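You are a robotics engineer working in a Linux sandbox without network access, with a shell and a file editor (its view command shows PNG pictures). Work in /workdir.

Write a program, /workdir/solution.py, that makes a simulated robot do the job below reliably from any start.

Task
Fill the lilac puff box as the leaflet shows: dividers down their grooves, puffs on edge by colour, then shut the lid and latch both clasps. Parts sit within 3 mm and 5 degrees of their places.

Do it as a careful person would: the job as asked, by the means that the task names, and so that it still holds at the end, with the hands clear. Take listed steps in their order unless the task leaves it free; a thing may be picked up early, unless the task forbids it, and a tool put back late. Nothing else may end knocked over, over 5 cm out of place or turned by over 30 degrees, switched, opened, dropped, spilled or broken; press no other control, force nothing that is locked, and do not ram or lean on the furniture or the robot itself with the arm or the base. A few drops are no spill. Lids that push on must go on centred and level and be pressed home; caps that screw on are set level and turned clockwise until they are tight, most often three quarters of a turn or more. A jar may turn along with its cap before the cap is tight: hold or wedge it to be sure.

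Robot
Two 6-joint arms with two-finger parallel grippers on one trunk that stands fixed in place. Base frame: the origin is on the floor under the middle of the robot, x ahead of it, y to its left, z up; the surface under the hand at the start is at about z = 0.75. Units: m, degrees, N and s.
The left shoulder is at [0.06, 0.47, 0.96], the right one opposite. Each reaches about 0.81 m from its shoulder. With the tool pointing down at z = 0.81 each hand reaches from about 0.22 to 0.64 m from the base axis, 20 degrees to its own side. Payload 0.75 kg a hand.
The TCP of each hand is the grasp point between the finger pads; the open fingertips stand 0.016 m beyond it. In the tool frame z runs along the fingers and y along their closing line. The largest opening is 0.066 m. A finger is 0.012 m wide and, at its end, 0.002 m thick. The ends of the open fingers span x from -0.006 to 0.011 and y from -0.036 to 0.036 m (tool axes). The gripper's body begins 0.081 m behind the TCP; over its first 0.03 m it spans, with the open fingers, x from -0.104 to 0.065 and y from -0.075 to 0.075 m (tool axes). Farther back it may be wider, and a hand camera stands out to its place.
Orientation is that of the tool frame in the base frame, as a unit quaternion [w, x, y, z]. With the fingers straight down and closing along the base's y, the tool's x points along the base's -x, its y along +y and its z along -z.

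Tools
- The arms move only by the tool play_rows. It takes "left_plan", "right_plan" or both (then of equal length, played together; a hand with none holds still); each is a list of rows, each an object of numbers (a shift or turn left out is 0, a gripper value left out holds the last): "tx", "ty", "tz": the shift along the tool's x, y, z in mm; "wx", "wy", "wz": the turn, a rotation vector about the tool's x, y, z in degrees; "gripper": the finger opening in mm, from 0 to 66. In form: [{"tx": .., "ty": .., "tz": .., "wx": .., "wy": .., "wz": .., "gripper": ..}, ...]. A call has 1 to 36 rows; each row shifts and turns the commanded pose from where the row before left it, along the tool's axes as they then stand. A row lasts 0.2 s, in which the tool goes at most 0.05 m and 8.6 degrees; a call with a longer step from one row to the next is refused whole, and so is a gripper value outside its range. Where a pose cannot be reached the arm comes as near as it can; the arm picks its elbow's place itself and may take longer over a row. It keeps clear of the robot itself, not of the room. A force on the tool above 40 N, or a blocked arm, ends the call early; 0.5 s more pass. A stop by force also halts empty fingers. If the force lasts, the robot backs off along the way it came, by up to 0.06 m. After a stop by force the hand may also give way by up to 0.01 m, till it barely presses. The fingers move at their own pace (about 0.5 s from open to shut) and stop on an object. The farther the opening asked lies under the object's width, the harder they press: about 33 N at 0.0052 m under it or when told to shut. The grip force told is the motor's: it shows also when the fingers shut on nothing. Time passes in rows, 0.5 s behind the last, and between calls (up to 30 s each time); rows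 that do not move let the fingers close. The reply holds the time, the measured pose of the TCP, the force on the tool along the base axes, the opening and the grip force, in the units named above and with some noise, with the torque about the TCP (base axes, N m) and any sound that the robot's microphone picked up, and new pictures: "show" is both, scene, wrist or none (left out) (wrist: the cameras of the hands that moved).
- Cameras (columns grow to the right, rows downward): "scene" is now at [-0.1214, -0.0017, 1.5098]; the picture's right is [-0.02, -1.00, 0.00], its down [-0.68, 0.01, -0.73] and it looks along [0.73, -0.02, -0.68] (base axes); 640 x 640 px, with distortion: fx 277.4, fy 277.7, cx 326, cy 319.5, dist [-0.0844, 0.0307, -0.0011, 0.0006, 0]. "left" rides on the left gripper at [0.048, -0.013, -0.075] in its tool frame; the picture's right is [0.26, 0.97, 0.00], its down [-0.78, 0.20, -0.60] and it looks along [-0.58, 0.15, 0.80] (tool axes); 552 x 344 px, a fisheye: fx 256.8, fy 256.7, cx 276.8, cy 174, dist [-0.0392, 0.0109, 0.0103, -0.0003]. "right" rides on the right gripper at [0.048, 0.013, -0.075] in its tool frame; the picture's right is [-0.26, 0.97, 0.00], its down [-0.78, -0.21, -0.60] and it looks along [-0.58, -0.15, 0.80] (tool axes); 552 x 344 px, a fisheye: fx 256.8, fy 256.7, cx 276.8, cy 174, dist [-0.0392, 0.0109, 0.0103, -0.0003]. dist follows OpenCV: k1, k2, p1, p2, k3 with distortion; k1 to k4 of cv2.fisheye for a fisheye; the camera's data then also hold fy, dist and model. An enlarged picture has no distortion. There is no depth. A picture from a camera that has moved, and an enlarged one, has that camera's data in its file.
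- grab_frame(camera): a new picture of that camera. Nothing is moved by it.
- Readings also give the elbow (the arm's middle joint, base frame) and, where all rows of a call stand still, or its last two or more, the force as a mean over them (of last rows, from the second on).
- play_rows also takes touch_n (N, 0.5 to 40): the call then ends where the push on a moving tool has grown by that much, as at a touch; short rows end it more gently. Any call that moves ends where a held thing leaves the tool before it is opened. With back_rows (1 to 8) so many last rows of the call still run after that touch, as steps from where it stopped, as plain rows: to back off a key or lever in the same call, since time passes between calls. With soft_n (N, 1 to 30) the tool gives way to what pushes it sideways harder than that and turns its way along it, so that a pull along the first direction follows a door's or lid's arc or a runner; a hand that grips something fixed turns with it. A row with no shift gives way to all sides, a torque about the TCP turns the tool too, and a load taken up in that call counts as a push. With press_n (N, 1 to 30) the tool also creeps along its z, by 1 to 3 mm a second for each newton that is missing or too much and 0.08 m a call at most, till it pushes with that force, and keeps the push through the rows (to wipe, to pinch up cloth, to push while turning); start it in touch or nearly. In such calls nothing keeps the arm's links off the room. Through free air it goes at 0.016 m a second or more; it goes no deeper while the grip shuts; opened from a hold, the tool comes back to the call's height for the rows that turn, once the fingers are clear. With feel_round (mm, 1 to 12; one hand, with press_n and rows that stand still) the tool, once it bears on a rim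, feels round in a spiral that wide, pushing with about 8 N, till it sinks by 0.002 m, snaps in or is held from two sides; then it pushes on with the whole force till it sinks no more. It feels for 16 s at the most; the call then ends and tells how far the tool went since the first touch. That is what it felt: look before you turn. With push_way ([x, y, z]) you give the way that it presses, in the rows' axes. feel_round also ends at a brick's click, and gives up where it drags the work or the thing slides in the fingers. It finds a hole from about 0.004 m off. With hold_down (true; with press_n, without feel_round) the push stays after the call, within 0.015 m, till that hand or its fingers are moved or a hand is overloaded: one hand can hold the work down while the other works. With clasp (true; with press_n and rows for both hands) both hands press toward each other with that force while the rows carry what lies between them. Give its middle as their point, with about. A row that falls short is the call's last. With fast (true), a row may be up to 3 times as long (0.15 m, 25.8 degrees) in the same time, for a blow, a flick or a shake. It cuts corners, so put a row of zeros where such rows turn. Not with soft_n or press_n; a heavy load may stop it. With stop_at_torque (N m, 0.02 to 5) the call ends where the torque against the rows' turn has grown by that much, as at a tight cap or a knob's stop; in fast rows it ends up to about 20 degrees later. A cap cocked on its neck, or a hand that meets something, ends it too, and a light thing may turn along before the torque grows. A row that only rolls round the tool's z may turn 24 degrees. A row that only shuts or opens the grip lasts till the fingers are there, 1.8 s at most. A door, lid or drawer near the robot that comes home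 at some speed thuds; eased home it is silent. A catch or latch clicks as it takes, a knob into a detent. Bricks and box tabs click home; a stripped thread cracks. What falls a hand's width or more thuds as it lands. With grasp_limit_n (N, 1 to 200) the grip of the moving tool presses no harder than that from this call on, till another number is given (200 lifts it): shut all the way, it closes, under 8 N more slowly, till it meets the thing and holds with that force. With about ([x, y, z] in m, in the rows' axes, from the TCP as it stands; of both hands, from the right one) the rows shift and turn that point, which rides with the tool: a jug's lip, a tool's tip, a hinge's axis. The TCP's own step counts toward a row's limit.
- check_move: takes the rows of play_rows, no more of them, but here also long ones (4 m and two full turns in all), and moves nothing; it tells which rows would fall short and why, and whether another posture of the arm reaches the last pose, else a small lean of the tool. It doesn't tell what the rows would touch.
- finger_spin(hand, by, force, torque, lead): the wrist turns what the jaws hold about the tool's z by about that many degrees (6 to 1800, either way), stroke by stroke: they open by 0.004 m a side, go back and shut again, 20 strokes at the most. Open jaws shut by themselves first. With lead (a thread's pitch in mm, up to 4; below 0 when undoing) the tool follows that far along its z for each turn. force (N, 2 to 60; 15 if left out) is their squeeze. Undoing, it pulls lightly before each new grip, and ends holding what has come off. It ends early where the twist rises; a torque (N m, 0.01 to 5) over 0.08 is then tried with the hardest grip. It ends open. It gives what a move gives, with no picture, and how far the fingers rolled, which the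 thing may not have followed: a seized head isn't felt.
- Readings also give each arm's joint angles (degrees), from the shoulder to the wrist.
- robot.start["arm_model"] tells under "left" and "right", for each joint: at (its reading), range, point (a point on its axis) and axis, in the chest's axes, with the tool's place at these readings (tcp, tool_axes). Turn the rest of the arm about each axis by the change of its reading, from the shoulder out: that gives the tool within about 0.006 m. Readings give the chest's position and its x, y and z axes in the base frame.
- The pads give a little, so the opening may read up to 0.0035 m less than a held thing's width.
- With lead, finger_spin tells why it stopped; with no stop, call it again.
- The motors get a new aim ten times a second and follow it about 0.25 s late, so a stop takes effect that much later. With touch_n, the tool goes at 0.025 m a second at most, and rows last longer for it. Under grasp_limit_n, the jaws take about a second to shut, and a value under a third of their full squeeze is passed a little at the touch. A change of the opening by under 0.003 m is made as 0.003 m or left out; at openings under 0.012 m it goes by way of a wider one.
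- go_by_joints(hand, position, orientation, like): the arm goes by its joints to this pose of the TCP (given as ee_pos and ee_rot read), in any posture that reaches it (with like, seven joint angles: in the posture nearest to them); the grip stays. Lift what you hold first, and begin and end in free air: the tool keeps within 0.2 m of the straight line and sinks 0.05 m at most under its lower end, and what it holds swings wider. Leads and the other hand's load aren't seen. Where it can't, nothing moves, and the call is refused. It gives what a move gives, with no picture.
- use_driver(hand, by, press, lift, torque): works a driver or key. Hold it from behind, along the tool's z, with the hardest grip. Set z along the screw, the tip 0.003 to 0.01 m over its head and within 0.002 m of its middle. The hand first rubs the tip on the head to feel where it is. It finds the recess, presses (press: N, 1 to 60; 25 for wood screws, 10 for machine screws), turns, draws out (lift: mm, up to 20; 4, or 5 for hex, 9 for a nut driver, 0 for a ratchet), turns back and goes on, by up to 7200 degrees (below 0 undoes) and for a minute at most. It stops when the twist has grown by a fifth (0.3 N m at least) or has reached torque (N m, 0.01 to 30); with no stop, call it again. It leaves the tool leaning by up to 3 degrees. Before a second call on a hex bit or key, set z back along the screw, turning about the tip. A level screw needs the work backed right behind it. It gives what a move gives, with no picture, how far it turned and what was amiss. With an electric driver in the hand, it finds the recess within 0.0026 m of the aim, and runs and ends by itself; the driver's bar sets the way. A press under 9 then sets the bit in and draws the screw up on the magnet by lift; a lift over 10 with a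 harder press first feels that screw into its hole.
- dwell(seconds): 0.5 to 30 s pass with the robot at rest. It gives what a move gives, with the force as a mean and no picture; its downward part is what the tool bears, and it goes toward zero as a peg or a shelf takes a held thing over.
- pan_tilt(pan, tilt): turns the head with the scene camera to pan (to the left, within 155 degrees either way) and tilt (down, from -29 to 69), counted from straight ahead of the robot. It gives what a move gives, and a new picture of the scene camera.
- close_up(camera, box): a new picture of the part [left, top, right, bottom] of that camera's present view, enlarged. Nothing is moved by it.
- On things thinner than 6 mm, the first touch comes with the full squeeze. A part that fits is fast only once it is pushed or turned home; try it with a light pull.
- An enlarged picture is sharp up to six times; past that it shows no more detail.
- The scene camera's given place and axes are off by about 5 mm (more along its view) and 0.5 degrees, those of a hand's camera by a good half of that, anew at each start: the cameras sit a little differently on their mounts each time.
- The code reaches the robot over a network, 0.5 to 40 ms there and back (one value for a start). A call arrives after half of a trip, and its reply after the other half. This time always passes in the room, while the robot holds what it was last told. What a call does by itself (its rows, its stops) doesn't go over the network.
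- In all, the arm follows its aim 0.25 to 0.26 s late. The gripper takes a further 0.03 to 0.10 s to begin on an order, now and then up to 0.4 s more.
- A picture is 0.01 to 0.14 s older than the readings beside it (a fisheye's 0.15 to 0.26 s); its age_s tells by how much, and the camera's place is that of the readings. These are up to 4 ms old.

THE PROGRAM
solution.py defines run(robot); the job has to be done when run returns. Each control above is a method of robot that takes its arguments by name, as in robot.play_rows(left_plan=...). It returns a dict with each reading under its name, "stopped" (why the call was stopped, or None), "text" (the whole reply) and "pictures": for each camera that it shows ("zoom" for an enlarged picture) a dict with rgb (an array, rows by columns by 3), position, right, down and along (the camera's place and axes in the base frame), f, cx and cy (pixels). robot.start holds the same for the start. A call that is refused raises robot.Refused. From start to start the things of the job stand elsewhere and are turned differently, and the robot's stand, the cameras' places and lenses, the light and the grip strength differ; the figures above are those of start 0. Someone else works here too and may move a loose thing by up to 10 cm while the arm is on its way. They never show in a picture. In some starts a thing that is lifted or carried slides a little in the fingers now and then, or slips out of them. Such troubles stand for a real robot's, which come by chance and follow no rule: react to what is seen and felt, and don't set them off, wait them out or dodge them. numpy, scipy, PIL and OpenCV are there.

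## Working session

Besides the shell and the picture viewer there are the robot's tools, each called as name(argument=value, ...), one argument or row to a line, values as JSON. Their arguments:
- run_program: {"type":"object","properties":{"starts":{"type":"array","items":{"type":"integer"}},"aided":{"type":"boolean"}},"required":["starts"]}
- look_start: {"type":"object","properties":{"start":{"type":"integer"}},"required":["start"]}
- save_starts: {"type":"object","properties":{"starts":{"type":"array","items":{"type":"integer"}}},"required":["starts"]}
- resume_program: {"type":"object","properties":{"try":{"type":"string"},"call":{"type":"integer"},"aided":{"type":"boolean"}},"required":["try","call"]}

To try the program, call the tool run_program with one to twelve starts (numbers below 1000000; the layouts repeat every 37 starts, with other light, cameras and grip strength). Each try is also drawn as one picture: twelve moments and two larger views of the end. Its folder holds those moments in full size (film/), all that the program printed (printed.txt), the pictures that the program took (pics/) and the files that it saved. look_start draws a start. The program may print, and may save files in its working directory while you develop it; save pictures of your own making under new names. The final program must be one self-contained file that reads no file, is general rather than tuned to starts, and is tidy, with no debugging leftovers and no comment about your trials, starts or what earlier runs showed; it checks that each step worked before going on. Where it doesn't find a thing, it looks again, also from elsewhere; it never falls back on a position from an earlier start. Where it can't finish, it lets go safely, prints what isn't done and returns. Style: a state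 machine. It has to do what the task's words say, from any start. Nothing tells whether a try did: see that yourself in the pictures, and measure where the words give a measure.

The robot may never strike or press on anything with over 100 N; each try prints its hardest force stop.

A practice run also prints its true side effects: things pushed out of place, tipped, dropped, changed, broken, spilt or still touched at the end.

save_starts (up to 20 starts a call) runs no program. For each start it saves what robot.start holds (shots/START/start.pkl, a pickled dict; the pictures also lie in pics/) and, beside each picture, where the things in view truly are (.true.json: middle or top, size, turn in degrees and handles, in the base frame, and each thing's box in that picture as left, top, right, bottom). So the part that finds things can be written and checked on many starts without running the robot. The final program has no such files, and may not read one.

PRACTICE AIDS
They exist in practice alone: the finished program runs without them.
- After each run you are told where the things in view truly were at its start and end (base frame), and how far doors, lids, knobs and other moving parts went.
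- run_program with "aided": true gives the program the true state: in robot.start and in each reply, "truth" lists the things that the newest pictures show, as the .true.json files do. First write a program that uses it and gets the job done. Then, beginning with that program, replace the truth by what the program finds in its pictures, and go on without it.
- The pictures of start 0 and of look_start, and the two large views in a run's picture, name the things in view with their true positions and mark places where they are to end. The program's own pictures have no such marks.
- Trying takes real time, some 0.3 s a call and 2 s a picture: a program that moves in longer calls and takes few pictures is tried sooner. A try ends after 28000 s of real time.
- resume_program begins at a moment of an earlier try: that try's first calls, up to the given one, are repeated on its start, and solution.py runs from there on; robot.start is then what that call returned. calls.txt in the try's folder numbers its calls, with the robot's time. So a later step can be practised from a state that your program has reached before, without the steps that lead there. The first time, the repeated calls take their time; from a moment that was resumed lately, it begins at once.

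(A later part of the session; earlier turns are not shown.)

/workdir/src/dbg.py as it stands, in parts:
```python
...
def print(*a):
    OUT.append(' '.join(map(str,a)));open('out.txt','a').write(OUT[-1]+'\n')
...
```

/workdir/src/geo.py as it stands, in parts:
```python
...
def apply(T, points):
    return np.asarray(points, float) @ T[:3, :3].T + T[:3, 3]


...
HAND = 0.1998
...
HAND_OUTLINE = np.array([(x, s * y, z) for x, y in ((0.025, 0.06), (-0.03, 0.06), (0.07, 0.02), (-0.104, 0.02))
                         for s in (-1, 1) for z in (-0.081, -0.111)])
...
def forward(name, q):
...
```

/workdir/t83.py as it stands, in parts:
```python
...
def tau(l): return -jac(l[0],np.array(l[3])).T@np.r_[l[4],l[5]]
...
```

```bash
cd /workdir && for d in runs/06[0-9]_start* runs/070_* runs/072_*; do [ -f $d/out.txt ] || continue; awk -v d=${d#runs/} '/^LATCH/{on=1;h=$2 $3 $4} on&&/heard.*click/{c=1;next} on&&/near/{ if(c){gsub(/[\[\]]/," ",p);n=split(p,a," ");printf "%s %s lim %s nz %s fz %s S %s Fz %s | ",(f?"":d),h,a[1],a[5],a[9],a[14],a[18];f=1;c=0}; p=$0} END{if(f)print ""}' $d/out.txt; done; ls -l --time-style=full-iso runs/071_start60[0-9]/calls.txt runs/070_start509/calls.txt runs/072*/calls.txt | awk '{print $7,$9}'; tail -1 runs/071_start600/calls.txt | cut -c1-200
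```

```text
060_start408 0left10 lim 42.0 nz 50.1 fz 74. S 18.4 Fz 25.7 |  1right10 lim 42.0 nz 50.6 fz 74.3 S 15.4 Fz 25.8 | 
060_start410 0left10 lim 42.0 nz 50.2 fz 73.9 S 20.3 Fz 26.8 |  1right10 lim 42.0 nz 50.6 fz 74.6 S 19.6 Fz 27.3 | 
060_start412 0left10 lim 42.0 nz 49.5 fz 73.6 S 15.0 Fz 28.4 |  1right10 lim 42.0 nz 50.5 fz 74.7 S 12.2 Fz 25.8 | 
060_start415 0left10 lim 42.0 nz 50.2 fz 74.2 S 20.3 Fz 25.3 |  1right10 lim 42.0 nz 50.5 fz 74.4 S 20.3 Fz 25.9 | 
060_start416 0left10 lim 42.0 nz 49.9 fz 73.9 S 16.1 Fz 27.9 |  1right10 lim 42.0 nz 49.5 fz 73.7 S 12.3 Fz 26.3 | 
060_start421 0left10 lim 42.0 nz 49.4 fz 73.3 S 20.7 Fz 25.3 |  1right10 lim 42.0 nz 51.1 fz 75.1 S 15.2 Fz 23.1 | 
060_start424 0left10 lim 42.0 nz 49.9 fz 73.8 S 15.3 Fz 27. |  1right10 lim 42.0 nz 51.2 fz 75.3 S 15.7 Fz 23. | 
060_start425 0right20 lim 42.0 nz 50.7 fz 74.8 S 17.8 Fz 23.7 |  1right10 lim 42.0 nz 49.9 fz 74.1 S 19.1 Fz 25.8 | 
060_start433 0left10 lim 42.0 nz 50.2 fz 74.3 S 11.8 Fz 27.4 |  1right10 lim 42.0 nz 49.8 fz 73.6 S 15.0 Fz 28.8 | 
060_start434 0left10 lim 42.0 nz 49.9 fz 74. S 8.2 Fz 29.1 |  1right10 lim 42.0 nz 49.6 fz 73.8 S 15.4 Fz 26. | 
060_start435 0left10 lim near nz far fz al S F Fz  |  1right10 lim 42.0 nz 50. fz 74.1 S 13.3 Fz 25.4 | 
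060_start442 0left10 lim 42.0 nz 49.8 fz 73.7 S 14.9 Fz 27.2 |  1right10 lim 42.0 nz 50.7 fz 74.6 S 15.7 Fz 29.4 | 
061_start425 0right20 lim 42.0 nz 50.4 fz 74.7 S 18.4 Fz 23.7 |  1right10 lim 42.0 nz 50.3 fz 74.4 S 18.7 Fz 26.8 | 
062_start425 0right20 lim 42.0 nz 50.5 fz 74.9 S 17.7 Fz 24.1 |  1right10 lim 42.0 nz 50. fz 74.1 S 18.5 Fz 27. | 
063_start500 0left10 lim 42.0 nz 49.7 fz 73.6 S 22.8 Fz 27.9 |  1right10 lim 42.0 nz 50. fz 74.3 S 12.6 Fz 28.7 | 
063_start501 0left10 lim 42.0 nz 50.6 fz 74.6 S 19.5 Fz 29.6 |  1right10 lim 42.0 nz 50.4 fz 74.5 S 18.4 Fz 25.6 | 
063_start502 0left10 lim 42.0 nz 49.2 fz 73.2 S 6.1 Fz 33.5 |  1left10 lim 42.0 nz 49.5 fz 73.5 S 5.7 Fz 32.2 | 
063_start503 0left10 lim 42.0 nz 50.8 fz 73.7 S 11.1 Fz 31.3 |  1right10 lim 42.0 nz 49.9 fz 74.1 S 19.3 Fz 23.8 | 
063_start504 0left10 lim 42.0 nz 49.5 fz 73.8 S 17.1 Fz 27.2 |  1right10 lim 42.0 nz 50.4 fz 74.1 S 14.4 Fz 27.4 | 
063_start505 0left10 lim 42.0 nz 50.3 fz 74.2 S 24.3 Fz 30. |  1right10 lim 42.0 nz 51.2 fz 75.3 S 11.3 Fz 27.3 | 
063_start506 0left10 lim 42.0 nz 48.8 fz 72.9 S 18.4 Fz 27.4 |  1left10 lim 42.0 nz 49.5 fz 73.6 S 15.3 Fz 26.3 | 
063_start507 0left10 lim 42.0 nz 50.3 fz 74.3 S 9.5 Fz 27.7 |  1right10 lim 63.3 nz 50.5 fz 74.4 S 0.1 Fz 0.4 | 
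063_start509 0left10 lim 42.0 nz 50.8 fz 74.4 S 23.0 Fz 29.3 |  1right10 lim 42.0 nz 49.8 fz 74.1 S 12.3 Fz 25.5 | 
063_start510 0left10 lim 42.0 nz 50.1 fz 74.2 S 18.0 Fz 29.1 |  1right10 lim 42.0 nz 50.8 fz 74.9 S 3.4 Fz 25.9 | 
063_start511 0left10 lim 42.0 nz 50.5 fz 74.3 S 11.5 Fz 29.2 |  1right10 lim 42.0 nz 51. fz 75.2 S 8.8 Fz 28.9 | 
064_start506 0left10 lim 42.0 nz 48.8 fz 72.9 S 18.0 Fz 25.6 |  1left10 lim 42.0 nz 49.9 fz 73.7 S 9.6 Fz 27.5 | 
065_start506 0left10 lim 42.0 nz 49. fz 73. S 19.0 Fz 26. |  1left10 lim 42.0 nz 49.1 fz 73.2 S 11.6 Fz 28.6 | 
066_start506 0left10 lim 42.0 nz 48.9 fz 72.9 S 19.1 Fz 22.5 |  1left10 lim 42.0 nz 50.3 fz 74.1 S 18.5 Fz 22.4 | 
067_start506 0left10 lim 42.0 nz 49.2 fz 73.1 S 18.5 Fz 28.4 |  1left10 lim 42.0 nz 49.5 fz 73.5 S 15.1 Fz 25.4 | 
068_start509 0left10 lim 42.0 nz 51.1 fz 74.5 S 23.2 Fz 28.2 |  1right10 lim 42.0 nz 50.6 fz 74.7 S 14.7 Fz 24.5 | 
069_start506 0left10 lim 42.0 nz 48.9 fz 72.8 S 18.8 Fz 24.1 |  1left10 lim 42.0 nz 49.8 fz 73.7 S 16.0 Fz 25.3 | 
070_start506 0left10 lim 42.0 nz 48.5 fz 72.6 S 12.6 Fz 27. |  1left10 lim 42.0 nz 49.5 fz 73.8 S 12.5 Fz 25.6 | 
070_start507 0left10 lim 42.0 nz 50.5 fz 74.4 S 11.7 Fz 25.9 |  1right10 lim 42.0 nz 49.2 fz 73.5 S 11.8 Fz 26.7 | 
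070_start508 0left10 lim 42.0 nz 50.5 fz 73.6 S 20.1 Fz 26. |  1right10 lim 42.0 nz 49.7 fz 73.7 S 6.8 Fz 23.9 | 
070_start509 0left10 lim 42.0 nz 51. fz 74.4 S 22.8 Fz 28.5 |  1right10 lim 42.0 nz 50.5 fz 74.7 S 9.4 Fz 23.7 | 
072_start600 0left10 lim 42.0 nz 50.2 fz 74.4 S 20.8 Fz 27.1 |  1right10 lim 42.0 nz 50. fz 74.3 S 10.3 Fz 24.8 | 
072_start602 0left10 lim 42.0 nz 50.3 fz 74.1 S 19.9 Fz 22.7 |  1right10 lim 42.0 nz 49.8 fz 73.8 S 14.3 Fz 26.2 | 
072_start609 0left10 lim 42.0 nz 49.8 fz 73.6 S 24.1 Fz 25.7 |  1right10 lim 42.0 nz 51.9 fz 75.6 S 23.0 Fz 25.3 | 
00:00:00.000000000 runs/070_start509/calls.txt
00:00:00.000000000 runs/071_start600/calls.txt
00:00:00.000000000 runs/071_start601/calls.txt
00:00:00.000000000 runs/071_start602/calls.txt
00:00:00.000000000 runs/071_start603/calls.txt
00:00:00.000000000 runs/071_start604/calls.txt
00:00:00.000000000 runs/071_start605/calls.txt
00:00:00.000000000 runs/071_start606/calls.txt
00:00:00.000000000 runs/071_start607/calls.txt
00:00:00.000000000 runs/071_start608/calls.txt
00:00:00.000000000 runs/071_start609/calls.txt
00:00:00.000000000 runs/072_start600/calls.txt
00:00:00.000000000 runs/072_start602/calls.txt
00:00:00.000000000 runs/072_start605/calls.txt
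00:00:00.000000000 runs/072_start609/calls.txt
753 1058.1 s play_rows
```

```bash
cd /workdir && sed -n 1,140p src/geo.py; cat t86.py
```

```text
"""Fills the lilac puff box as its leaflet shows, shuts its lid and latches its clasps.

The head camera finds the box, the dividers' rack and the puffs' tray. From there on, line models that are fitted
to the hands' pictures tell where the things, the held part and the hand itself are. Job is the state machine.
Lengths are in metres; a thing's frame has x away from the robot, y to its left and z up.
"""
from collections import Counter
from contextlib import suppress
from functools import cached_property
from itertools import product

import cv2
import numpy as np
from scipy.optimize import linear_sum_assignment
from scipy.spatial.transform import Rotation as Rot


# ---------------------------------------------------------------- rigid motions

def rot(axis, degrees):
    i, j = {'x': (1, 2), 'y': (2, 0), 'z': (0, 1)}[axis]
    R = np.eye(3)
    R[i, i] = R[j, j] = np.cos(np.radians(degrees))
    R[j, i] = np.sin(np.radians(degrees))
    R[i, j] = -R[j, i]
    return R


def pose(R=np.eye(3), p=(0, 0, 0)):
    T = np.eye(4)
    T[:3, :3] = R
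    T[:3, 3] = p
    return T


def shift(x=0.0, y=0.0, z=0.0):
    return pose(p=(x, y, z))


def turn(axis, degrees):
    return pose(rot(axis, degrees))


def inv(T):
    return pose(T[:3, :3].T, -T[:3, :3].T @ T[:3, 3])


def apply(T, points):
    return np.asarray(points, float) @ T[:3, :3].T + T[:3, 3]


def from_vec(v):
    """Pose from three shifts (m) and a rotation vector (rad)."""
    return pose(Rot.from_rotvec(v[3:6]).as_matrix(), v[:3])


def to_vec(T):
    return np.r_[T[:3, 3], Rot.from_matrix(T[:3, :3]).as_rotvec()]


def yaw_of(T):
    return float(np.degrees(np.arctan2(-T[0, 1], T[1, 1])))


def flat_pose(x, y, z, yaw):
    return pose(rot('z', yaw), (x, y, z))


def unit(v):
    v = np.asarray(v, float)
    return v / np.linalg.norm(v, axis=-1, keepdims=True)


def apart(A, B):
    """The level distance between two frames."""
    return float(np.linalg.norm((A - B)[:2, 3]))


def gap_to_block(points, half):
    """Signed distances of points from a block round the origin."""
    d = np.abs(points) - half
    return np.linalg.norm(np.maximum(d, 0), axis=-1) + np.minimum(d.max(-1), 0)


DOWN = pose(np.diag([-1.0, 1.0, -1.0]))


# ---------------------------------------------------------------- arm kinematics

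SIDE = {'left': 1.0, 'right': -1.0}
UPPER_ARM = (0.05955, 0.3)
FOREARM = 0.3
HAND = 0.1998
JOINT_LOW = np.radians([-175, -104, 2, -175, -105, -175])
JOINT_HIGH = np.radians([175, 70, 178, 175, 126, 175])
EASY_LOW = np.radians([-171, -100, 6, -110, 18, -171])
EASY_HIGH = np.radians([171, 66, 174, 110, 122, 171])
TIP = shift(0.0038, 0, 0.0164)
HAND_OUTLINE = np.array([(x, s * y, z) for x, y in ((0.025, 0.06), (-0.03, 0.06), (0.07, 0.02), (-0.104, 0.02))
                         for s in (-1, 1) for z in (-0.081, -0.111)])
FINGERS = np.array([(x, s * y, TIP[2, 3] - h) for h in 0.06 * np.linspace(0, 1, 8) ** 1.5
                    for x in np.linspace(-0.0012 - 0.354 * h, 0.0088 + 0.189 * h, 3)
                    for y in (0.097 * h + 1e-5, 0.459 * h + 0.0016) for s in (-1, 1)])


def hand_points(poses, openings):
    """Points on the fingers and on the body of a hand, for many poses and openings at once."""
    fingers = FINGERS + np.sign(FINGERS) * (0, 0.5, 0) * np.reshape(openings, (-1, 1, 1))
    points = np.concatenate([fingers, np.tile(HAND_OUTLINE, (len(fingers), 1, 1))], 1)
    return points @ poses[:, :3, :3].transpose(0, 2, 1) + poses[:, None, :3, 3]


def hands_apart(other, opening):
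    """How near a hand with some opening comes to another one, at a pose in its frame."""
    hands = hand_points(np.array([np.eye(4), other]), (opening, 0.02))
    return np.linalg.norm(hands[0][:, None] - hands[1], axis=2).min()


def shoulder(name):
    return np.array([0.06, 0.47 * SIDE[name], 0.96])


def forward(name, q):
    c, s = np.cos(q), np.sin(q)
    rz = lambda i: np.array([[c[i], -s[i], 0], [s[i], c[i], 0], [0, 0, 1]])
    ry = lambda i: np.array([[c[i], 0, s[i]], [0, 1, 0], [-s[i], 0, c[i]]])
    upper = rz(0) @ ry(1)
    fore = upper @ ry(2)
    tool = fore @ rz(3) @ ry(4) @ rz(5)
    p = shoulder(name) + upper @ [UPPER_ARM[0], 0, UPPER_ARM[1]] + FOREARM * fore[:, 2] + HAND * tool[:, 2]
    return pose(tool, p)


def wrist_reach(name, T):
    return float(np.linalg.norm(T[:3, 3] - HAND * T[:3, 2] - shoulder(name)))


def inverse(name, T):
    """Joint angles (elbow up, wrist bent down) for a tool pose, whatever their limits."""
    w = T[:3, 3] - HAND * T[:3, 2] - shoulder(name)
from t83 import *
np.set_printoptions(precision=2)
for f in sys.argv[1:]:
    L=[eval(l) for l in open('runs/%s/press.txt'%f)]
    for l in L:
        if l[2].get('grasp_limit_n') in (6,12):
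            print(f,l[0][0],'F',np.round(l[4]),'tau',tau(l),'q',np.degrees(l[3]).round(),'reach %.3f'%wrist_reach(l[0],forward(l[0],np.array(l[3]))))
A=np.array([tau(eval(l)) for f in glob.glob('runs/*/press.txt') for l in open(f) if len(eval(l))>=6])
print(len(A));print(np.percentile(A,[0.1,1,5,50,95,99,99.9],axis=0))
```

```bash
cd /workdir && cat t83.py; python t86.py 074_start605 072_start605 072_start609 072_start600 062_start425 063_start502 2>&1 | cut -c1-170
```

```text
import glob,sys,numpy as np
exec(open('src/geo.py').read())
np.set_printoptions(precision=2,suppress=True,linewidth=200)
def jac(n,q):
    T=forward(n,q);J=[]
    for i in range(6):
        d=q.copy();d[i]+=1e-5;U=forward(n,d);J.append(np.r_[U[:3,3]-T[:3,3],Rot.from_matrix(U[:3,:3]@T[:3,:3].T).as_rotvec()]/1e-5)
    return np.array(J).T
def tau(l): return -jac(l[0],np.array(l[3])).T@np.r_[l[4],l[5]]
if __name__=='__main__':
  X=[];Y=[]
  for f in sorted(sum([glob.glob('runs/%s_*/press.txt'%a) for a in sys.argv[1:]],[])):
    L=[eval(l) for l in open(f)]
    for a,b in zip(L,L[1:]):
        if a[0]!=b[0] or b[2] or len(b[1])!=4 or 'gripper' in b[1][0] or b[1][0].get('wx')!=0: continue
        qa,qb=np.array(a[3]),np.array(b[3]);T=forward(a[0],qa);U=T
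        for r in b[1]: U=U@from_vec(np.r_[[r.get(k,0)/1000 for k in('tx','ty','tz')],np.radians([r.get(k,0) for k in('wx','wy','wz')])])
        dc=inverse(a[0],U)-inverse(a[0],T)
        X.append(dc-(qb-qa));Y.append(tau(b)-tau(a))
  X,Y=np.array(X),np.array(Y);print(len(X))
  for i in range(6):
    x,y=X[:,i],Y[:,i];k=np.median(y[abs(x)>np.median(abs(x))]/x[abs(x)>np.median(abs(x))]);r=y-k*x
    print(i,'K %.1f'%k,'corr %.2f'%np.corrcoef(x,y)[0,1],'x std deg %.2f'%np.degrees(x.std()),'y std %.2f'%y.std(),'res mad %.2f'%(1.48*np.median(abs(r-np.median(r)))),'offs %.2f'%np.median(r))
074_start605 r F [-0. -1. 14.] tau [-0.12  8.87  5.21  0.13  1.58  0.12] q [ 73.  44.  76.  -1.  24. -35.] reach 0.513
074_start605 r F [ 0.  4. 14.] tau [-0.52  9.7   6.84  0.14  2.41  0.13] q [ 73.  44.  76.  -1.  24. -35.] reach 0.513
074_start605 r F [-0. -2. 15.] tau [0.22 9.59 5.36 0.45 1.65 0.18] q [ 73.  47.  69.  -7.  28. -26.] reach 0.529
074_start605 r F [ 1.  1. 17.] tau [ 0.27 11.15  7.08  0.48  2.31  0.1 ] q [ 73.  47.  69.  -7.  28. -26.] reach 0.529
074_start605 r F [ 3. 10. 21.] tau [-0.6  14.77 10.33  1.11  3.35  0.37] q [ 75.  53.  55. -15.  46. -17.] reach 0.563
074_start605 r F [ 2.  6. 21.] tau [-0.26 14.16  9.4   1.32  2.79  0.36] q [ 75.  53.  55. -15.  46. -17.] reach 0.563
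074_start605 l F [ 2. -2. 32.] tau [-0.21 12.27  8.99 -1.68  0.46 -0.07] q [-63.  13. 127.  41.  28. -10.] reach 0.323
074_start605 l F [ 0. -0. 30.] tau [-0.12 11.72  8.06 -1.61  0.27 -0.05] q [-63.  13. 127.  41.  28. -10.] reach 0.323
074_start605 l F [ 1. -1. 30.] tau [-0.13 11.78  8.44 -1.51  0.62 -0.13] q [-61.  13. 127.  40.  27.  -7.] reach 0.324
074_start605 l F [ 2. -3. 30.] tau [ 0.12 12.1   9.26 -1.68  0.84 -0.19] q [-61.  13. 127.  40.  27.  -7.] reach 0.324
072_start605 r F [ 2.  7. 14.] tau [-0.53  9.75  7.7   0.07  3.06  0.28] q [ 72.  42.  80.   9.  19. -45.] reach 0.500
072_start605 r F [-0.  4. 13.] tau [-0.93  9.24  6.82  0.18  2.79  0.36] q [ 72.  42.  80.  10.  18. -46.] reach 0.499
072_start605 r F [ 3. 13. 15.] tau [-1.1  11.55  9.91  0.04  3.89  0.3 ] q [ 72.  44.  76.   7.  19. -42.] reach 0.511
072_start605 r F [ 3. 13. 15.] tau [-0.94 11.63 10.    0.11  3.99  0.32] q [ 72.  44.  76.   8.  19. -42.] reach 0.511
072_start605 r F [ 2. 12. 21.] tau [-0.92 15.33 11.33  0.33  4.17 -0.03] q [ 73.  52.  58.  -9.  37. -24.] reach 0.555
072_start605 r F [ 1. 10. 23.] tau [-1.6  16.08 11.32  0.39  3.89  0.02] q [ 74.  51.  60. -12.  36. -21.] reach 0.552
072_start609 l F [-7.  4. 29.] tau [ 0.99 12.47  5.36 -0.37  0.45 -0.14] q [-49.  23. 111.  24.  20.  25.] reach 0.391
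072_start609 l F [-7.  4. 27.] tau [ 1.06 11.82  5.21 -0.47  0.73 -0.12] q [-49.  23. 111.  23.  20.  26.] reach 0.391
072_start609 r F [-4. -0. 28.] tau [-1.87 15.27  8.17  0.57  1.05 -0.01] q [ 59.  39.  81. -24.  39. -15.] reach 0.497
072_start609 r F [-6. -4. 26.] tau [-1.32 13.96  6.54  0.52  0.45 -0.08] q [ 59.  39.  81. -24.  38. -15.] reach 0.497
072_start600 l F [-6.  5. 30.] tau [ 0.84 11.46  4.83 -0.54 -0.52  0.02] q [-61.  19. 118.  38.  29. -17.] reach 0.363
072_start600 l F [-7.  8. 28.] tau [ 0.34 10.01  2.96 -0.4  -1.12  0.04] q [-62.  19. 118.  39.  29. -18.] reach 0.363
072_start600 r F [-7. -6. 28.] tau [-1.22 14.42  6.48  0.43  0.83  0.09] q [ 58.  34.  89. -12.  31. -40.] reach 0.470
072_start600 r F [-4. -3. 25.] tau [-0.92 13.16  6.7   0.48  1.23  0.07] q [ 59.  34.  90. -13.  30. -39.] reach 0.470
062_start425 r F [-1. -5. 28.] tau [ 0.25 16.22  8.57 -0.23  1.98  0.05] q [ 70.  42.  78.  11.  27. -61.] reach 0.505
062_start425 r F [-2. -4. 25.] tau [-0.43 14.66  7.67 -0.22  1.82  0.09] q [ 70.  42.  78.  11.  27. -62.] reach 0.505
062_start425 r F [-4. -7. 31.] tau [ 0.02 15.27  7.04  0.21  0.96  0.15] q [ 59.  31.  95.   1.  27. -61.] reach 0.449
062_start425 r F [-4. -6. 28.] tau [-0.25 14.29  6.73  0.26  1.23  0.21] q [ 59.  31.  96.   1.  26. -62.] reach 0.449
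063_start502 l F [-9.  7. 34.] tau [-0.14 11.75  4.66 -0.22  1.02 -0.09] q [-37.  11. 131.   5.  13.  56.] reach 0.306
063_start502 l F [-5.  5. 29.] tau [ 0.44 13.28  6.28 -0.52  0.89 -0.07] q [-55.  26. 107.  19.  24.  28.] reach 0.408
3086
[[-2.3  -2.97 -3.84 -1.69 -3.08 -0.39]
 [-1.63 -2.61 -3.13 -1.46 -2.35 -0.28]
 [-1.15 -1.87 -2.51 -1.01 -1.76 -0.19]
 [ 0.01 10.45  4.55 -0.05  0.36  0.  ]
 [ 0.97 15.32  8.54  1.03  2.09  0.23]
 [ 1.36 16.46  9.91  1.31  3.07  0.33]
 [ 1.8  17.82 11.17  1.47  3.98  0.39]]
```

```bash
cd /workdir && sed -n 140,175p src/geo.py; cat reach.py | head -40; cat src/x9.py
```

```text
    w = T[:3, 3] - HAND * T[:3, 2] - shoulder(name)
    upper, bend = np.hypot(*UPPER_ARM), np.arctan2(*UPPER_ARM)
    c = np.clip((w @ w - upper ** 2 - FOREARM ** 2) / (2 * upper * FOREARM), -1, 1)
    elbow = np.arccos(c)
    q = np.zeros(6)
    q[0] = np.arctan2(w[1], w[0])
    q[1] = np.arctan2(np.hypot(w[0], w[1]), w[2]) - np.arctan2(FOREARM * np.sin(elbow), upper + FOREARM * c) - bend
    q[2] = elbow + bend
    M = (rot('z', np.degrees(q[0])) @ rot('y', np.degrees(q[1] + q[2]))).T @ T[:3, :3]
    q[3] = np.arctan2(M[1, 2], M[0, 2])
    q[4] = np.arccos(np.clip(M[2, 2], -1, 1))
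    q[5] = np.arctan2(M[2, 1], -M[2, 0])
    return q


def strain_of(name, T):
    """How far a tool pose lies beyond an arm's easy reach, or too near the robot's own body."""
    q, hand = inverse(name, T), apply(T, HAND_OUTLINE)
    trunk = np.minimum(0.16 - hand[:, 0], 0.93 - hand[:, 2])
    turret = np.minimum(0.1 - np.linalg.norm(hand[:, :2] - shoulder(name)[:2], axis=1), 1.0 - hand[:, 2])
    joints = np.maximum(EASY_LOW - q, q - EASY_HIGH)
    return max(0.0, wrist_reach(name, T) - 0.588, trunk.max(), turret.max(), 0.1 * joints.max())


def hand_at(T, tilt=0.0):
    """The tool pose with the fingertips at a frame's origin, closing along its y, the wrist leaning toward its -x."""
    return T @ turn('y', -tilt) @ DOWN @ inv(TIP)


# ---------------------------------------------------------------- pictures

class View:
    """A picture with its camera model; T is the camera's pose as the robot reads it, box the box's pose in it."""

    def __init__(self, picture, cast=None):
        self.cast, self.likenesses, self.box = cast, {}, None
from dev import *
exec(open('src/geo.py').read())
def truth(i):
    t=json.load(open(f'shots/{i}/pics/000_scene.true.json'))['things']
    b=[x for x in t if 'box' in x['name']][0];dv=[x for x in t if x['name']=='divider'];pf=[x for x in t if 'cushion' in x['name']]
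    B=flat_pose(*b['centre'][:2],0.75,b['yaw']+90)@shift(-0.0015)
    K=flat_pose(*np.mean([x['centre'] for x in dv],0)[:2],0.75,dv[0]['yaw']+90)
    Y=flat_pose(*np.mean([x['centre'] for x in pf],0)[:2],0.75,pf[0]['yaw'])
    return B,K,Y
def need(n,T,lim=0.592):
    for k,t in enumerate((0,10,20,30,40)):
        if wrist_reach(n,T@turn('y',-t)@DOWN)<lim: return str(k)
    return '.'
if __name__=='__main__':
  for i in range(37):
    B,K,Y=truth(i)
    g=lambda n:''.join(need(n,B@shift(0,y,0.12)) for y in np.arange(2,-3,-1)*0.044)
    c=lambda n:''.join(need(n,B@shift(0,y,0.128)) for y in np.arange(2.5,-3,-1)*0.044)
    y=lambda n:'/'.join(''.join(need(n,Y@shift(x,y,0.13)) for y in np.arange(1.5,-2,-1)*0.052) for x in (0.097,0,-0.097))
    print('%2d'%i,'groove L',g('left'),'R',g('right'),' comp L',c('left'),'R',c('right'),' rack',''.join(need('left',K@shift(0,y,0.12)) for y in np.arange(2,-3,-1)*0.038),' tray R',y('right'),'L',y('left'))

K0=np.array([43,265,227,10,37,10.4])*np.array([1.2,0.9,0.9,2,1.5,1.1])
def probe(job):
    box=job.box
    for k in (0,1):
        arm,lean=latching(job.arms,box.pose,k)[1:]
        at=lambda x,z:straddle(box.pose,k,arm,lean,x,z)
        job.use(arm).rise(0.13);arm.head_for(box);arm.grip(0.066,grasp_limit_n=200)
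        for _ in range(2):
            arm.travel(at(-0.069,0.116));arm.locate(box,arm.picture(),wide=True)
        arm.grip(0.066)
        arm.glide(at(-0.07,0.076),step=0.02);arm.glide(at(-0.068,0.054),step=0.003)
        arm.ease(STILL);q0=arm.q.copy();c0=arm.command.copy()
        far=max([TIP@shift(y=s*arm.width/2) for s in(-1,1)],key=lambda T:(arm.tool@T)[2,3])
        def f(q):
            T=arm.tool_at(q)@far;return np.r_[T[:3,3],to_vec(T@inv(arm.tool))[3:]]
        J=slopes(f,q0)[1]
        W=[(0,0,-z,0,0,0) for z in(5,10,15,20,25)]+[(3,0,-25,0,0,0),(-3,0,-25,0,0,0),(0,3,-25,0,0,0),(0,-3,-25,0,0,0),(0,0,-25,.4,0,0),(0,0,-25,-.4,0,0),(0,0,-25,0,.3,0),(0,0,-25,0,-.3,0),(0,0,-25,0,0,.3),(0,0,-25,0,0,-.3)]+[(0,0,-z,0,0,0) for z in(25,20,15,10,5,0,-3)]
        for w in W:
            c=c0+J.T@np.array(w,float)/K0
            rows=arm.rows_to([c],0.003,2)+[STILL]*3;arm.send(rows);arm.command=c
            open('probe.txt','a').write(repr((arm.name,c.tolist(),0,arm.q.tolist(),arm.force.tolist(),arm.reply[arm.name+'_ft_torque'],w))+'\n')
        arm.rise(0.13)
```

```bash
cd /workdir && ls runs/074_start605 | head -30; ls start0/pics; ls shots | wc -l; sed -n '/^class Box/,/^class Rack/p' src/things.py
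```

```text
calls.txt
d000.jpg
d001.jpg
d002.jpg
d003.jpg
d004.jpg
d005.jpg
d006.jpg
d007.jpg
d008.jpg
d009.jpg
d010.jpg
film.png
log.pkl
out.txt
press.txt
printed.txt
solution.py
states.txt
000_left.json
000_left.png
000_right.json
000_right.png
000_scene.json
000_scene.png
137
class Box:
    name = 'box'
    turns = range(-75, 76, 15)

    def __init__(self):
        self.pose = self.home = self.viewer = None
        self.lid, self.dividers, self.puffs, self.latched = 180.0, set(), {}, set()
        rim, lid_rim = frame_lines(0.0489, 0.13315, 0.0565, 0.007, 0.004), frame_lines(0.0489, 0.1332, 0.06015, 0.007, 0.007)
        self.rim, self.lid_rim = (lines[self.plain(lines)] for lines in (rim, lid_rim))
        self.ribs = np.vstack([line_points((x, y + d, 0.005), (x, y + d, 0.045), 0.007)
                               for x in (-0.0446, 0.0446) for y in GROOVES for d in (-0.003, 0.003)])

    @staticmethod
    def plain(lines):
        """Which points of a rim are clear of the catches and the hinges."""
        x, y = lines[:, 0], np.abs(lines[:, 1])
        catch = (x < -0.048) & (np.abs(y - 0.075) < 0.016)
        hinge = (x > 0.048) & ((y < 0.012) | (np.abs(y - 0.096) < 0.012))
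        return ~catch & ~hinge

    def colouring(self, view):
        return np.clip(view.lilac / 0.09, 0, 1) * (np.abs(view.tint[..., 0] - 0.05) < 0.15)

    def patch(self, eye):
        body = stepped_outline(eye, [(0.05, 0.134, 0.0), (0.05, 0.134, 0.058)])
        if self.lid > 150:
            lid = stepped_outline(eye - [0.106, 0, 0], [(0.05, 0.134, 0.047), (0.05, 0.134, 0.058)])
            body = np.vstack([body[body[:, 6] >= 0], moved_lines(shift(0.106), lid[lid[:, 6] <= 0])])
        return patch_of(body, 0.006)

    def edges(self, view, T, reach):
        return (self.open_edges if self.lid else self.shut_edges)(view, T, reach)

    def gap(self, points, at):
        """Signed distances from the open box; for a part at a point within it, all but that hollow counts as solid."""
        over = points[..., 2] - RIM_HEIGHT
        if abs(at[1]) < 0.1327 and abs(at[0]) < 0.049:
            walls = [-0.1327, 0.1327] + [GROOVES[k] for k in self.dividers]
            low, high = max(y for y in walls if y <= at[1]), min(y for y in walls if y > at[1])
            hollow = gap_to_block(points - (0, (low + high) / 2, 1.004), (0.0472, (high - low) / 2 - 0.00115, 1))
            ribs = [gap_to_block(np.abs(points - (0, y, 0)) - (0.045, 0, 0), (0.002, 0.004, 0.05)) for y in GROOVES]
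            return np.min([np.maximum(over, -hollow)] + ribs, 0)
        if abs(at[1]) < 0.1327 and abs(at[0] - 0.106) < 0.049:
            return np.maximum(over, -gap_to_block(points - (0.106, 0, 1.048), (0.0472, 0.1315, 1)))
        return gap_to_block(points - (0.053, 0, 0), (0.1036, 0.135, RIM_HEIGHT))

    def floor(self, point):
        """The height of the lowest surface under a point of the base frame."""
        return 0.004 * np.all(np.abs(apply(inv(self.pose), point)[:2]) < (0.049, 0.133))

    def divider_offset(self, view, camera, k):
        """How far from its seat a divider's top edge shows to a camera that stands beside it, or None."""
        T = inv(camera) @ self.pose
        eye = inv(T)[:3, 3]
        y = GROOVES[k] + np.sign(GROOVES[k] - eye[1]) * Divider.half[1]
        top = edge_points((-0.04, y, RIM_HEIGHT), (0.04, y, RIM_HEIGHT), (0, eye[1] - y, 0), 0.003)
        reach = np.ceil(0.0045 * view.f[0] / np.linalg.norm(top[:, :3].mean(0) - eye))
        found = best_peaks(find_steps(view, -view.lilac, T, top, reach, 0.02))
        rays = view.rays(found[found[:, 7] > 0, 3:5]) @ T[:3, :3]
        offsets = eye[1] + rays[:, 1] * (RIM_HEIGHT - eye[2]) / rays[:, 2] - y
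        return float(np.percentile(np.abs(offsets), 60)) if len(offsets) >= 8 else None

    def clasp_front(self, view, camera, y):
        """How far out from the box's middle a yellow clasp stands, or None if none shows."""
        C = inv(self.pose) @ camera
        rays = view.rays(np.argwhere((view.hue[..., 1] < -0.5) & (view.grey > 0.2))[:, ::-1]) @ C[:3, :3].T
        points = C[:3, 3] + rays * (0.046 - C[2, 3]) / rays[:, 2:]
        out = -points[(np.abs(points[:, 1] - y) < 0.009) & (np.abs(points[:, 0] + 0.075) < 0.025), 0]
        return float(np.percentile(out, 99)) if len(out) > 100 else None

    def shut_edges(self, view, T, reach):
        corners = np.vstack([corners_of((-x, x), (-y, y), (z,)) for x, y, z in (
            (0.0506, 0.131, 0), (0.048, 0.1338, 0), (0.0502, 0.1325, 0.0715), (0.0475, 0.1353, 0.0715))])
        bead = edge_points((-0.0472, -0.12, 0.0694), (-0.0472, 0.12, 0.0694), (-1, 0, 0), 0.005)
        plain = np.where(view.hue[..., 1] < -0.5, np.float32('nan'), view.shade)
        return np.vstack([find_steps(view, view.plastic, T, hull_lines(inv(T)[:3, 3], corners, 0.005), reach, 0.02),
                          find_steps(view, plain, T, bead, reach, 0.04), *self.divider_tops(view, T, reach)])

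    def divider_tops(self, view, T, reach):
        tops = [line_points((-0.036, GROOVES[k], RIM_HEIGHT), (0.036, GROOVES[k], RIM_HEIGHT), 0.012) for k in self.dividers]
        return [find_ridges(view, view.shade, T, np.vstack(tops), 0.0023, reach, 0.06)] if tops else []

    def open_edges(self, view, T, reach):
        eye = inv(T)[:3, 3]
        outside = np.sum((eye - self.rim[:, :3]) * -self.rim[:, 6:9], 1)
        grazing = np.abs(outside) < 0.25 * (eye[2] - 0.0565)
        lines = np.vstack([self.rim[~grazing], moved_lines(lid_pose(self.lid), self.lid_rim)])
        found = [find_ridges(view, view.plastic, T, lines, 0.0035, reach, 0.015)]
        if grazing.any():
            clean = self.rim[grazing]
            clean[:, 6:9] *= np.where(outside[grazing] > 0, -1, 1)[:, None]
            clean[:, :3] -= 0.00183 * clean[:, 6:9]
            found.append(find_steps(view, view.plastic, T, clean, reach, 0.012))
        sight = np.abs(eye - self.ribs[:, :3])
        ribs = self.ribs[(sight[:, 1] < 0.7 * sight[:, 0]) & (sight[:, 0] > 0.3 * sight[:, 2])]
        if len(ribs) and view.f[0] / np.linalg.norm(eye) > 1200:
            found.append(find_ridges(view, view.plastic, T, ribs, 0.0018, reach, 0.012))
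        return np.vstack(found + self.divider_tops(view, T, reach))


class Stand:
    """A stepped wooden plate with slots."""
    turns = range(-75, 91, 15)

    def __init__(self):
        self.pose, self.viewer, self.full = None, None, set(range(len(self.slots)))

    def colouring(self, view):
        return np.clip(np.maximum(view.wood / 0.25, view.vivid / 0.2 - 1.5), 0, 1)

    def patch(self, eye):
        return patch_of(stepped_outline(eye, self.steps), 0.005)

    def gap(self, points, at):
        return np.min([gap_to_block(points, step) for step in self.steps[1:]], 0)

    def edges(self, view, T, reach):
        plate = find_steps(view, view.wood, T, stepped_outline(inv(T)[:3, 3], self.steps), reach, 0.05)
        return np.vstack([plate, self.contents(view, T, reach)]) if self.full else plate


class Rack(Stand):
```

```bash
cd /workdir && cat > t87.py <<'E'
from t83 import *
K=np.array([65,245,255,50,100,22])
for f in sys.argv[1:]:
    L=[eval(l) for l in open('runs/%s/press.txt'%f)]
    for l in L:
        if l[2].get('grasp_limit_n') in (10,):
            q=np.array(l[3]);c=q+tau(l)/K;T=forward(l[0],c);w=T[:3,3]-HAND*T[:3,2];h=apply(T,HAND_OUTLINE);i=h[:,0].argmin()
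            print(f,l[0][0],'Fz %.0f'%l[4][2],'tcp',(T[:3,3]*1000).round(),'wrist',(w*1000).round(),'corner',(h[i]*1000).round(),HAND_OUTLINE[i],'d',(1000*(T-forward(l[0],q))[:3,3]).round())
E
python t87.py 074_start605 072_start605 072_start609 072_start600 062_start425 060_start425 063_start502 063_start506 063_start507 060_start433 060_start434 060_start421| cut -c1-190
```

```text
074_start605 r Fz 15 tcp [236. 121. 797.] wrist [204.  19. 966.] corner [152.  75. 885.] [-0.03  0.06 -0.11] d [ -8. -13. -33.]
074_start605 r Fz 16 tcp [247. 127. 787.] wrist [207.  34. 959.] corner [160.  91. 877.] [-0.03  0.06 -0.11] d [-12. -17. -43.]
074_start605 r Fz 20 tcp [263. 126. 780.] wrist [211.  68. 964.] corner [172. 117. 872.] [-0.03  0.06 -0.11] d [ -6. -22. -50.]
074_start605 l Fz 30 tcp [275. 182. 802.] wrist [203. 191. 988.] corner [177. 207. 882.] [ 0.03 -0.06 -0.11] d [-14.  19. -27.]
074_start605 l Fz 30 tcp [283. 181. 803.] wrist [211. 194. 989.] corner [187. 210. 883.] [ 0.03 -0.06 -0.11] d [-11.  19. -26.]
072_start605 r Fz 14 tcp [233. 110. 790.] wrist [210.   1. 956.] corner [154.  59. 879.] [-0.03  0.06 -0.11] d [ -9. -20. -40.]
072_start605 r Fz 16 tcp [251. 114. 779.] wrist [224.   7. 946.] corner [170.  67. 870.] [-0.03  0.06 -0.11] d [ -4. -27. -51.]
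072_start605 r Fz 22 tcp [275. 124. 769.] wrist [226.  52. 949.] corner [184. 103. 860.] [-0.03  0.06 -0.11] d [  7. -34. -60.]
072_start609 l Fz 28 tcp [388. 143. 799.] wrist [316. 182. 981.] corner [289. 137. 883.] [-0.03 -0.06 -0.11] d [ -7.  19. -31.]
072_start609 r Fz 29 tcp [395. -32. 778.] wrist [323. -55. 963.] corner [299. -13. 862.] [-0.03  0.06 -0.11] d [ -5. -25. -47.]
072_start600 l Fz 28 tcp [312. 136. 806.] wrist [233. 156. 989.] corner [209. 155. 881.] [ 0.03 -0.06 -0.11] d [ -3.   9. -20.]
072_start600 r Fz 26 tcp [361. -29. 786.] wrist [306. -76. 973.] corner [267. -41. 875.] [-0.03  0.06 -0.11] d [ -8. -21. -42.]
062_start425 r Fz 27 tcp [246.  88. 775.] wrist [232.  -2. 952.] corner [165. 108. 903.] [-0.1   0.02 -0.11] d [ -7. -25. -54.]
062_start425 r Fz 30 tcp [323. -29. 784.] wrist [288. -90. 971.] corner [234.  16. 901.] [-0.1   0.02 -0.11] d [-10. -21. -43.]
060_start425 r Fz 26 tcp [248.  95. 782.] wrist [233.   1. 958.] corner [165. 112. 910.] [-0.1   0.02 -0.11] d [ -4. -19. -46.]
060_start425 r Fz 28 tcp [324. -20. 786.] wrist [287. -83. 972.] corner [235.  25. 903.] [-0.1   0.02 -0.11] d [-11. -18. -41.]
063_start502 l Fz 33 tcp [360. 246. 803.] wrist [298. 288. 988.] corner [265. 246. 891.] [-0.03 -0.06 -0.11] d [-13.   7. -22.]
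063_start502 l Fz 30 tcp [351. 101. 789.] wrist [289. 142. 974.] corner [255. 102. 876.] [-0.03 -0.06 -0.11] d [-13.  18. -36.]
063_start506 l Fz 30 tcp [485. 221. 788.] wrist [416. 255. 972.] corner [390. 259. 865.] [ 0.03 -0.06 -0.11] d [-15.  19. -40.]
063_start506 l Fz 27 tcp [498.  68. 778.] wrist [431. 103. 963.] corner [404. 108. 856.] [ 0.03 -0.06 -0.11] d [-12.  19. -50.]
063_start507 l Fz 28 tcp [284.  56. 798.] wrist [208.  66. 982.] corner [182.  61. 875.] [ 0.03 -0.06 -0.11] d [ -3.  12. -28.]
060_start433 l Fz 27 tcp [282.  53. 800.] wrist [205.  64. 984.] corner [179.  57. 877.] [ 0.03 -0.06 -0.11] d [ -3.   9. -26.]
060_start433 r Fz 31 tcp [339. -95. 795.] wrist [ 285. -151.  979.] corner [ 245. -118.  880.] [-0.03  0.06 -0.11] d [ -7. -17. -33.]
060_start434 l Fz 29 tcp [420. 119. 784.] wrist [356. 131. 972.] corner [323. 123. 868.] [ 0.03 -0.06 -0.11] d [-19.  14. -41.]
060_start434 r Fz 28 tcp [475. -48. 779.] wrist [ 420. -104.  963.] corner [380. -67. 865.] [-0.03  0.06 -0.11] d [-15. -16. -51.]
060_start421 l Fz 30 tcp [444. 168. 793.] wrist [370. 199. 976.] corner [345. 198. 869.] [ 0.03 -0.06 -0.11] d [-10.  15. -34.]
060_start421 r Fz 24 tcp [477. -11. 777.] wrist [421. -52. 964.] corner [385.  -7. 868.] [-0.03  0.06 -0.11] d [-10. -17. -48.]
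```

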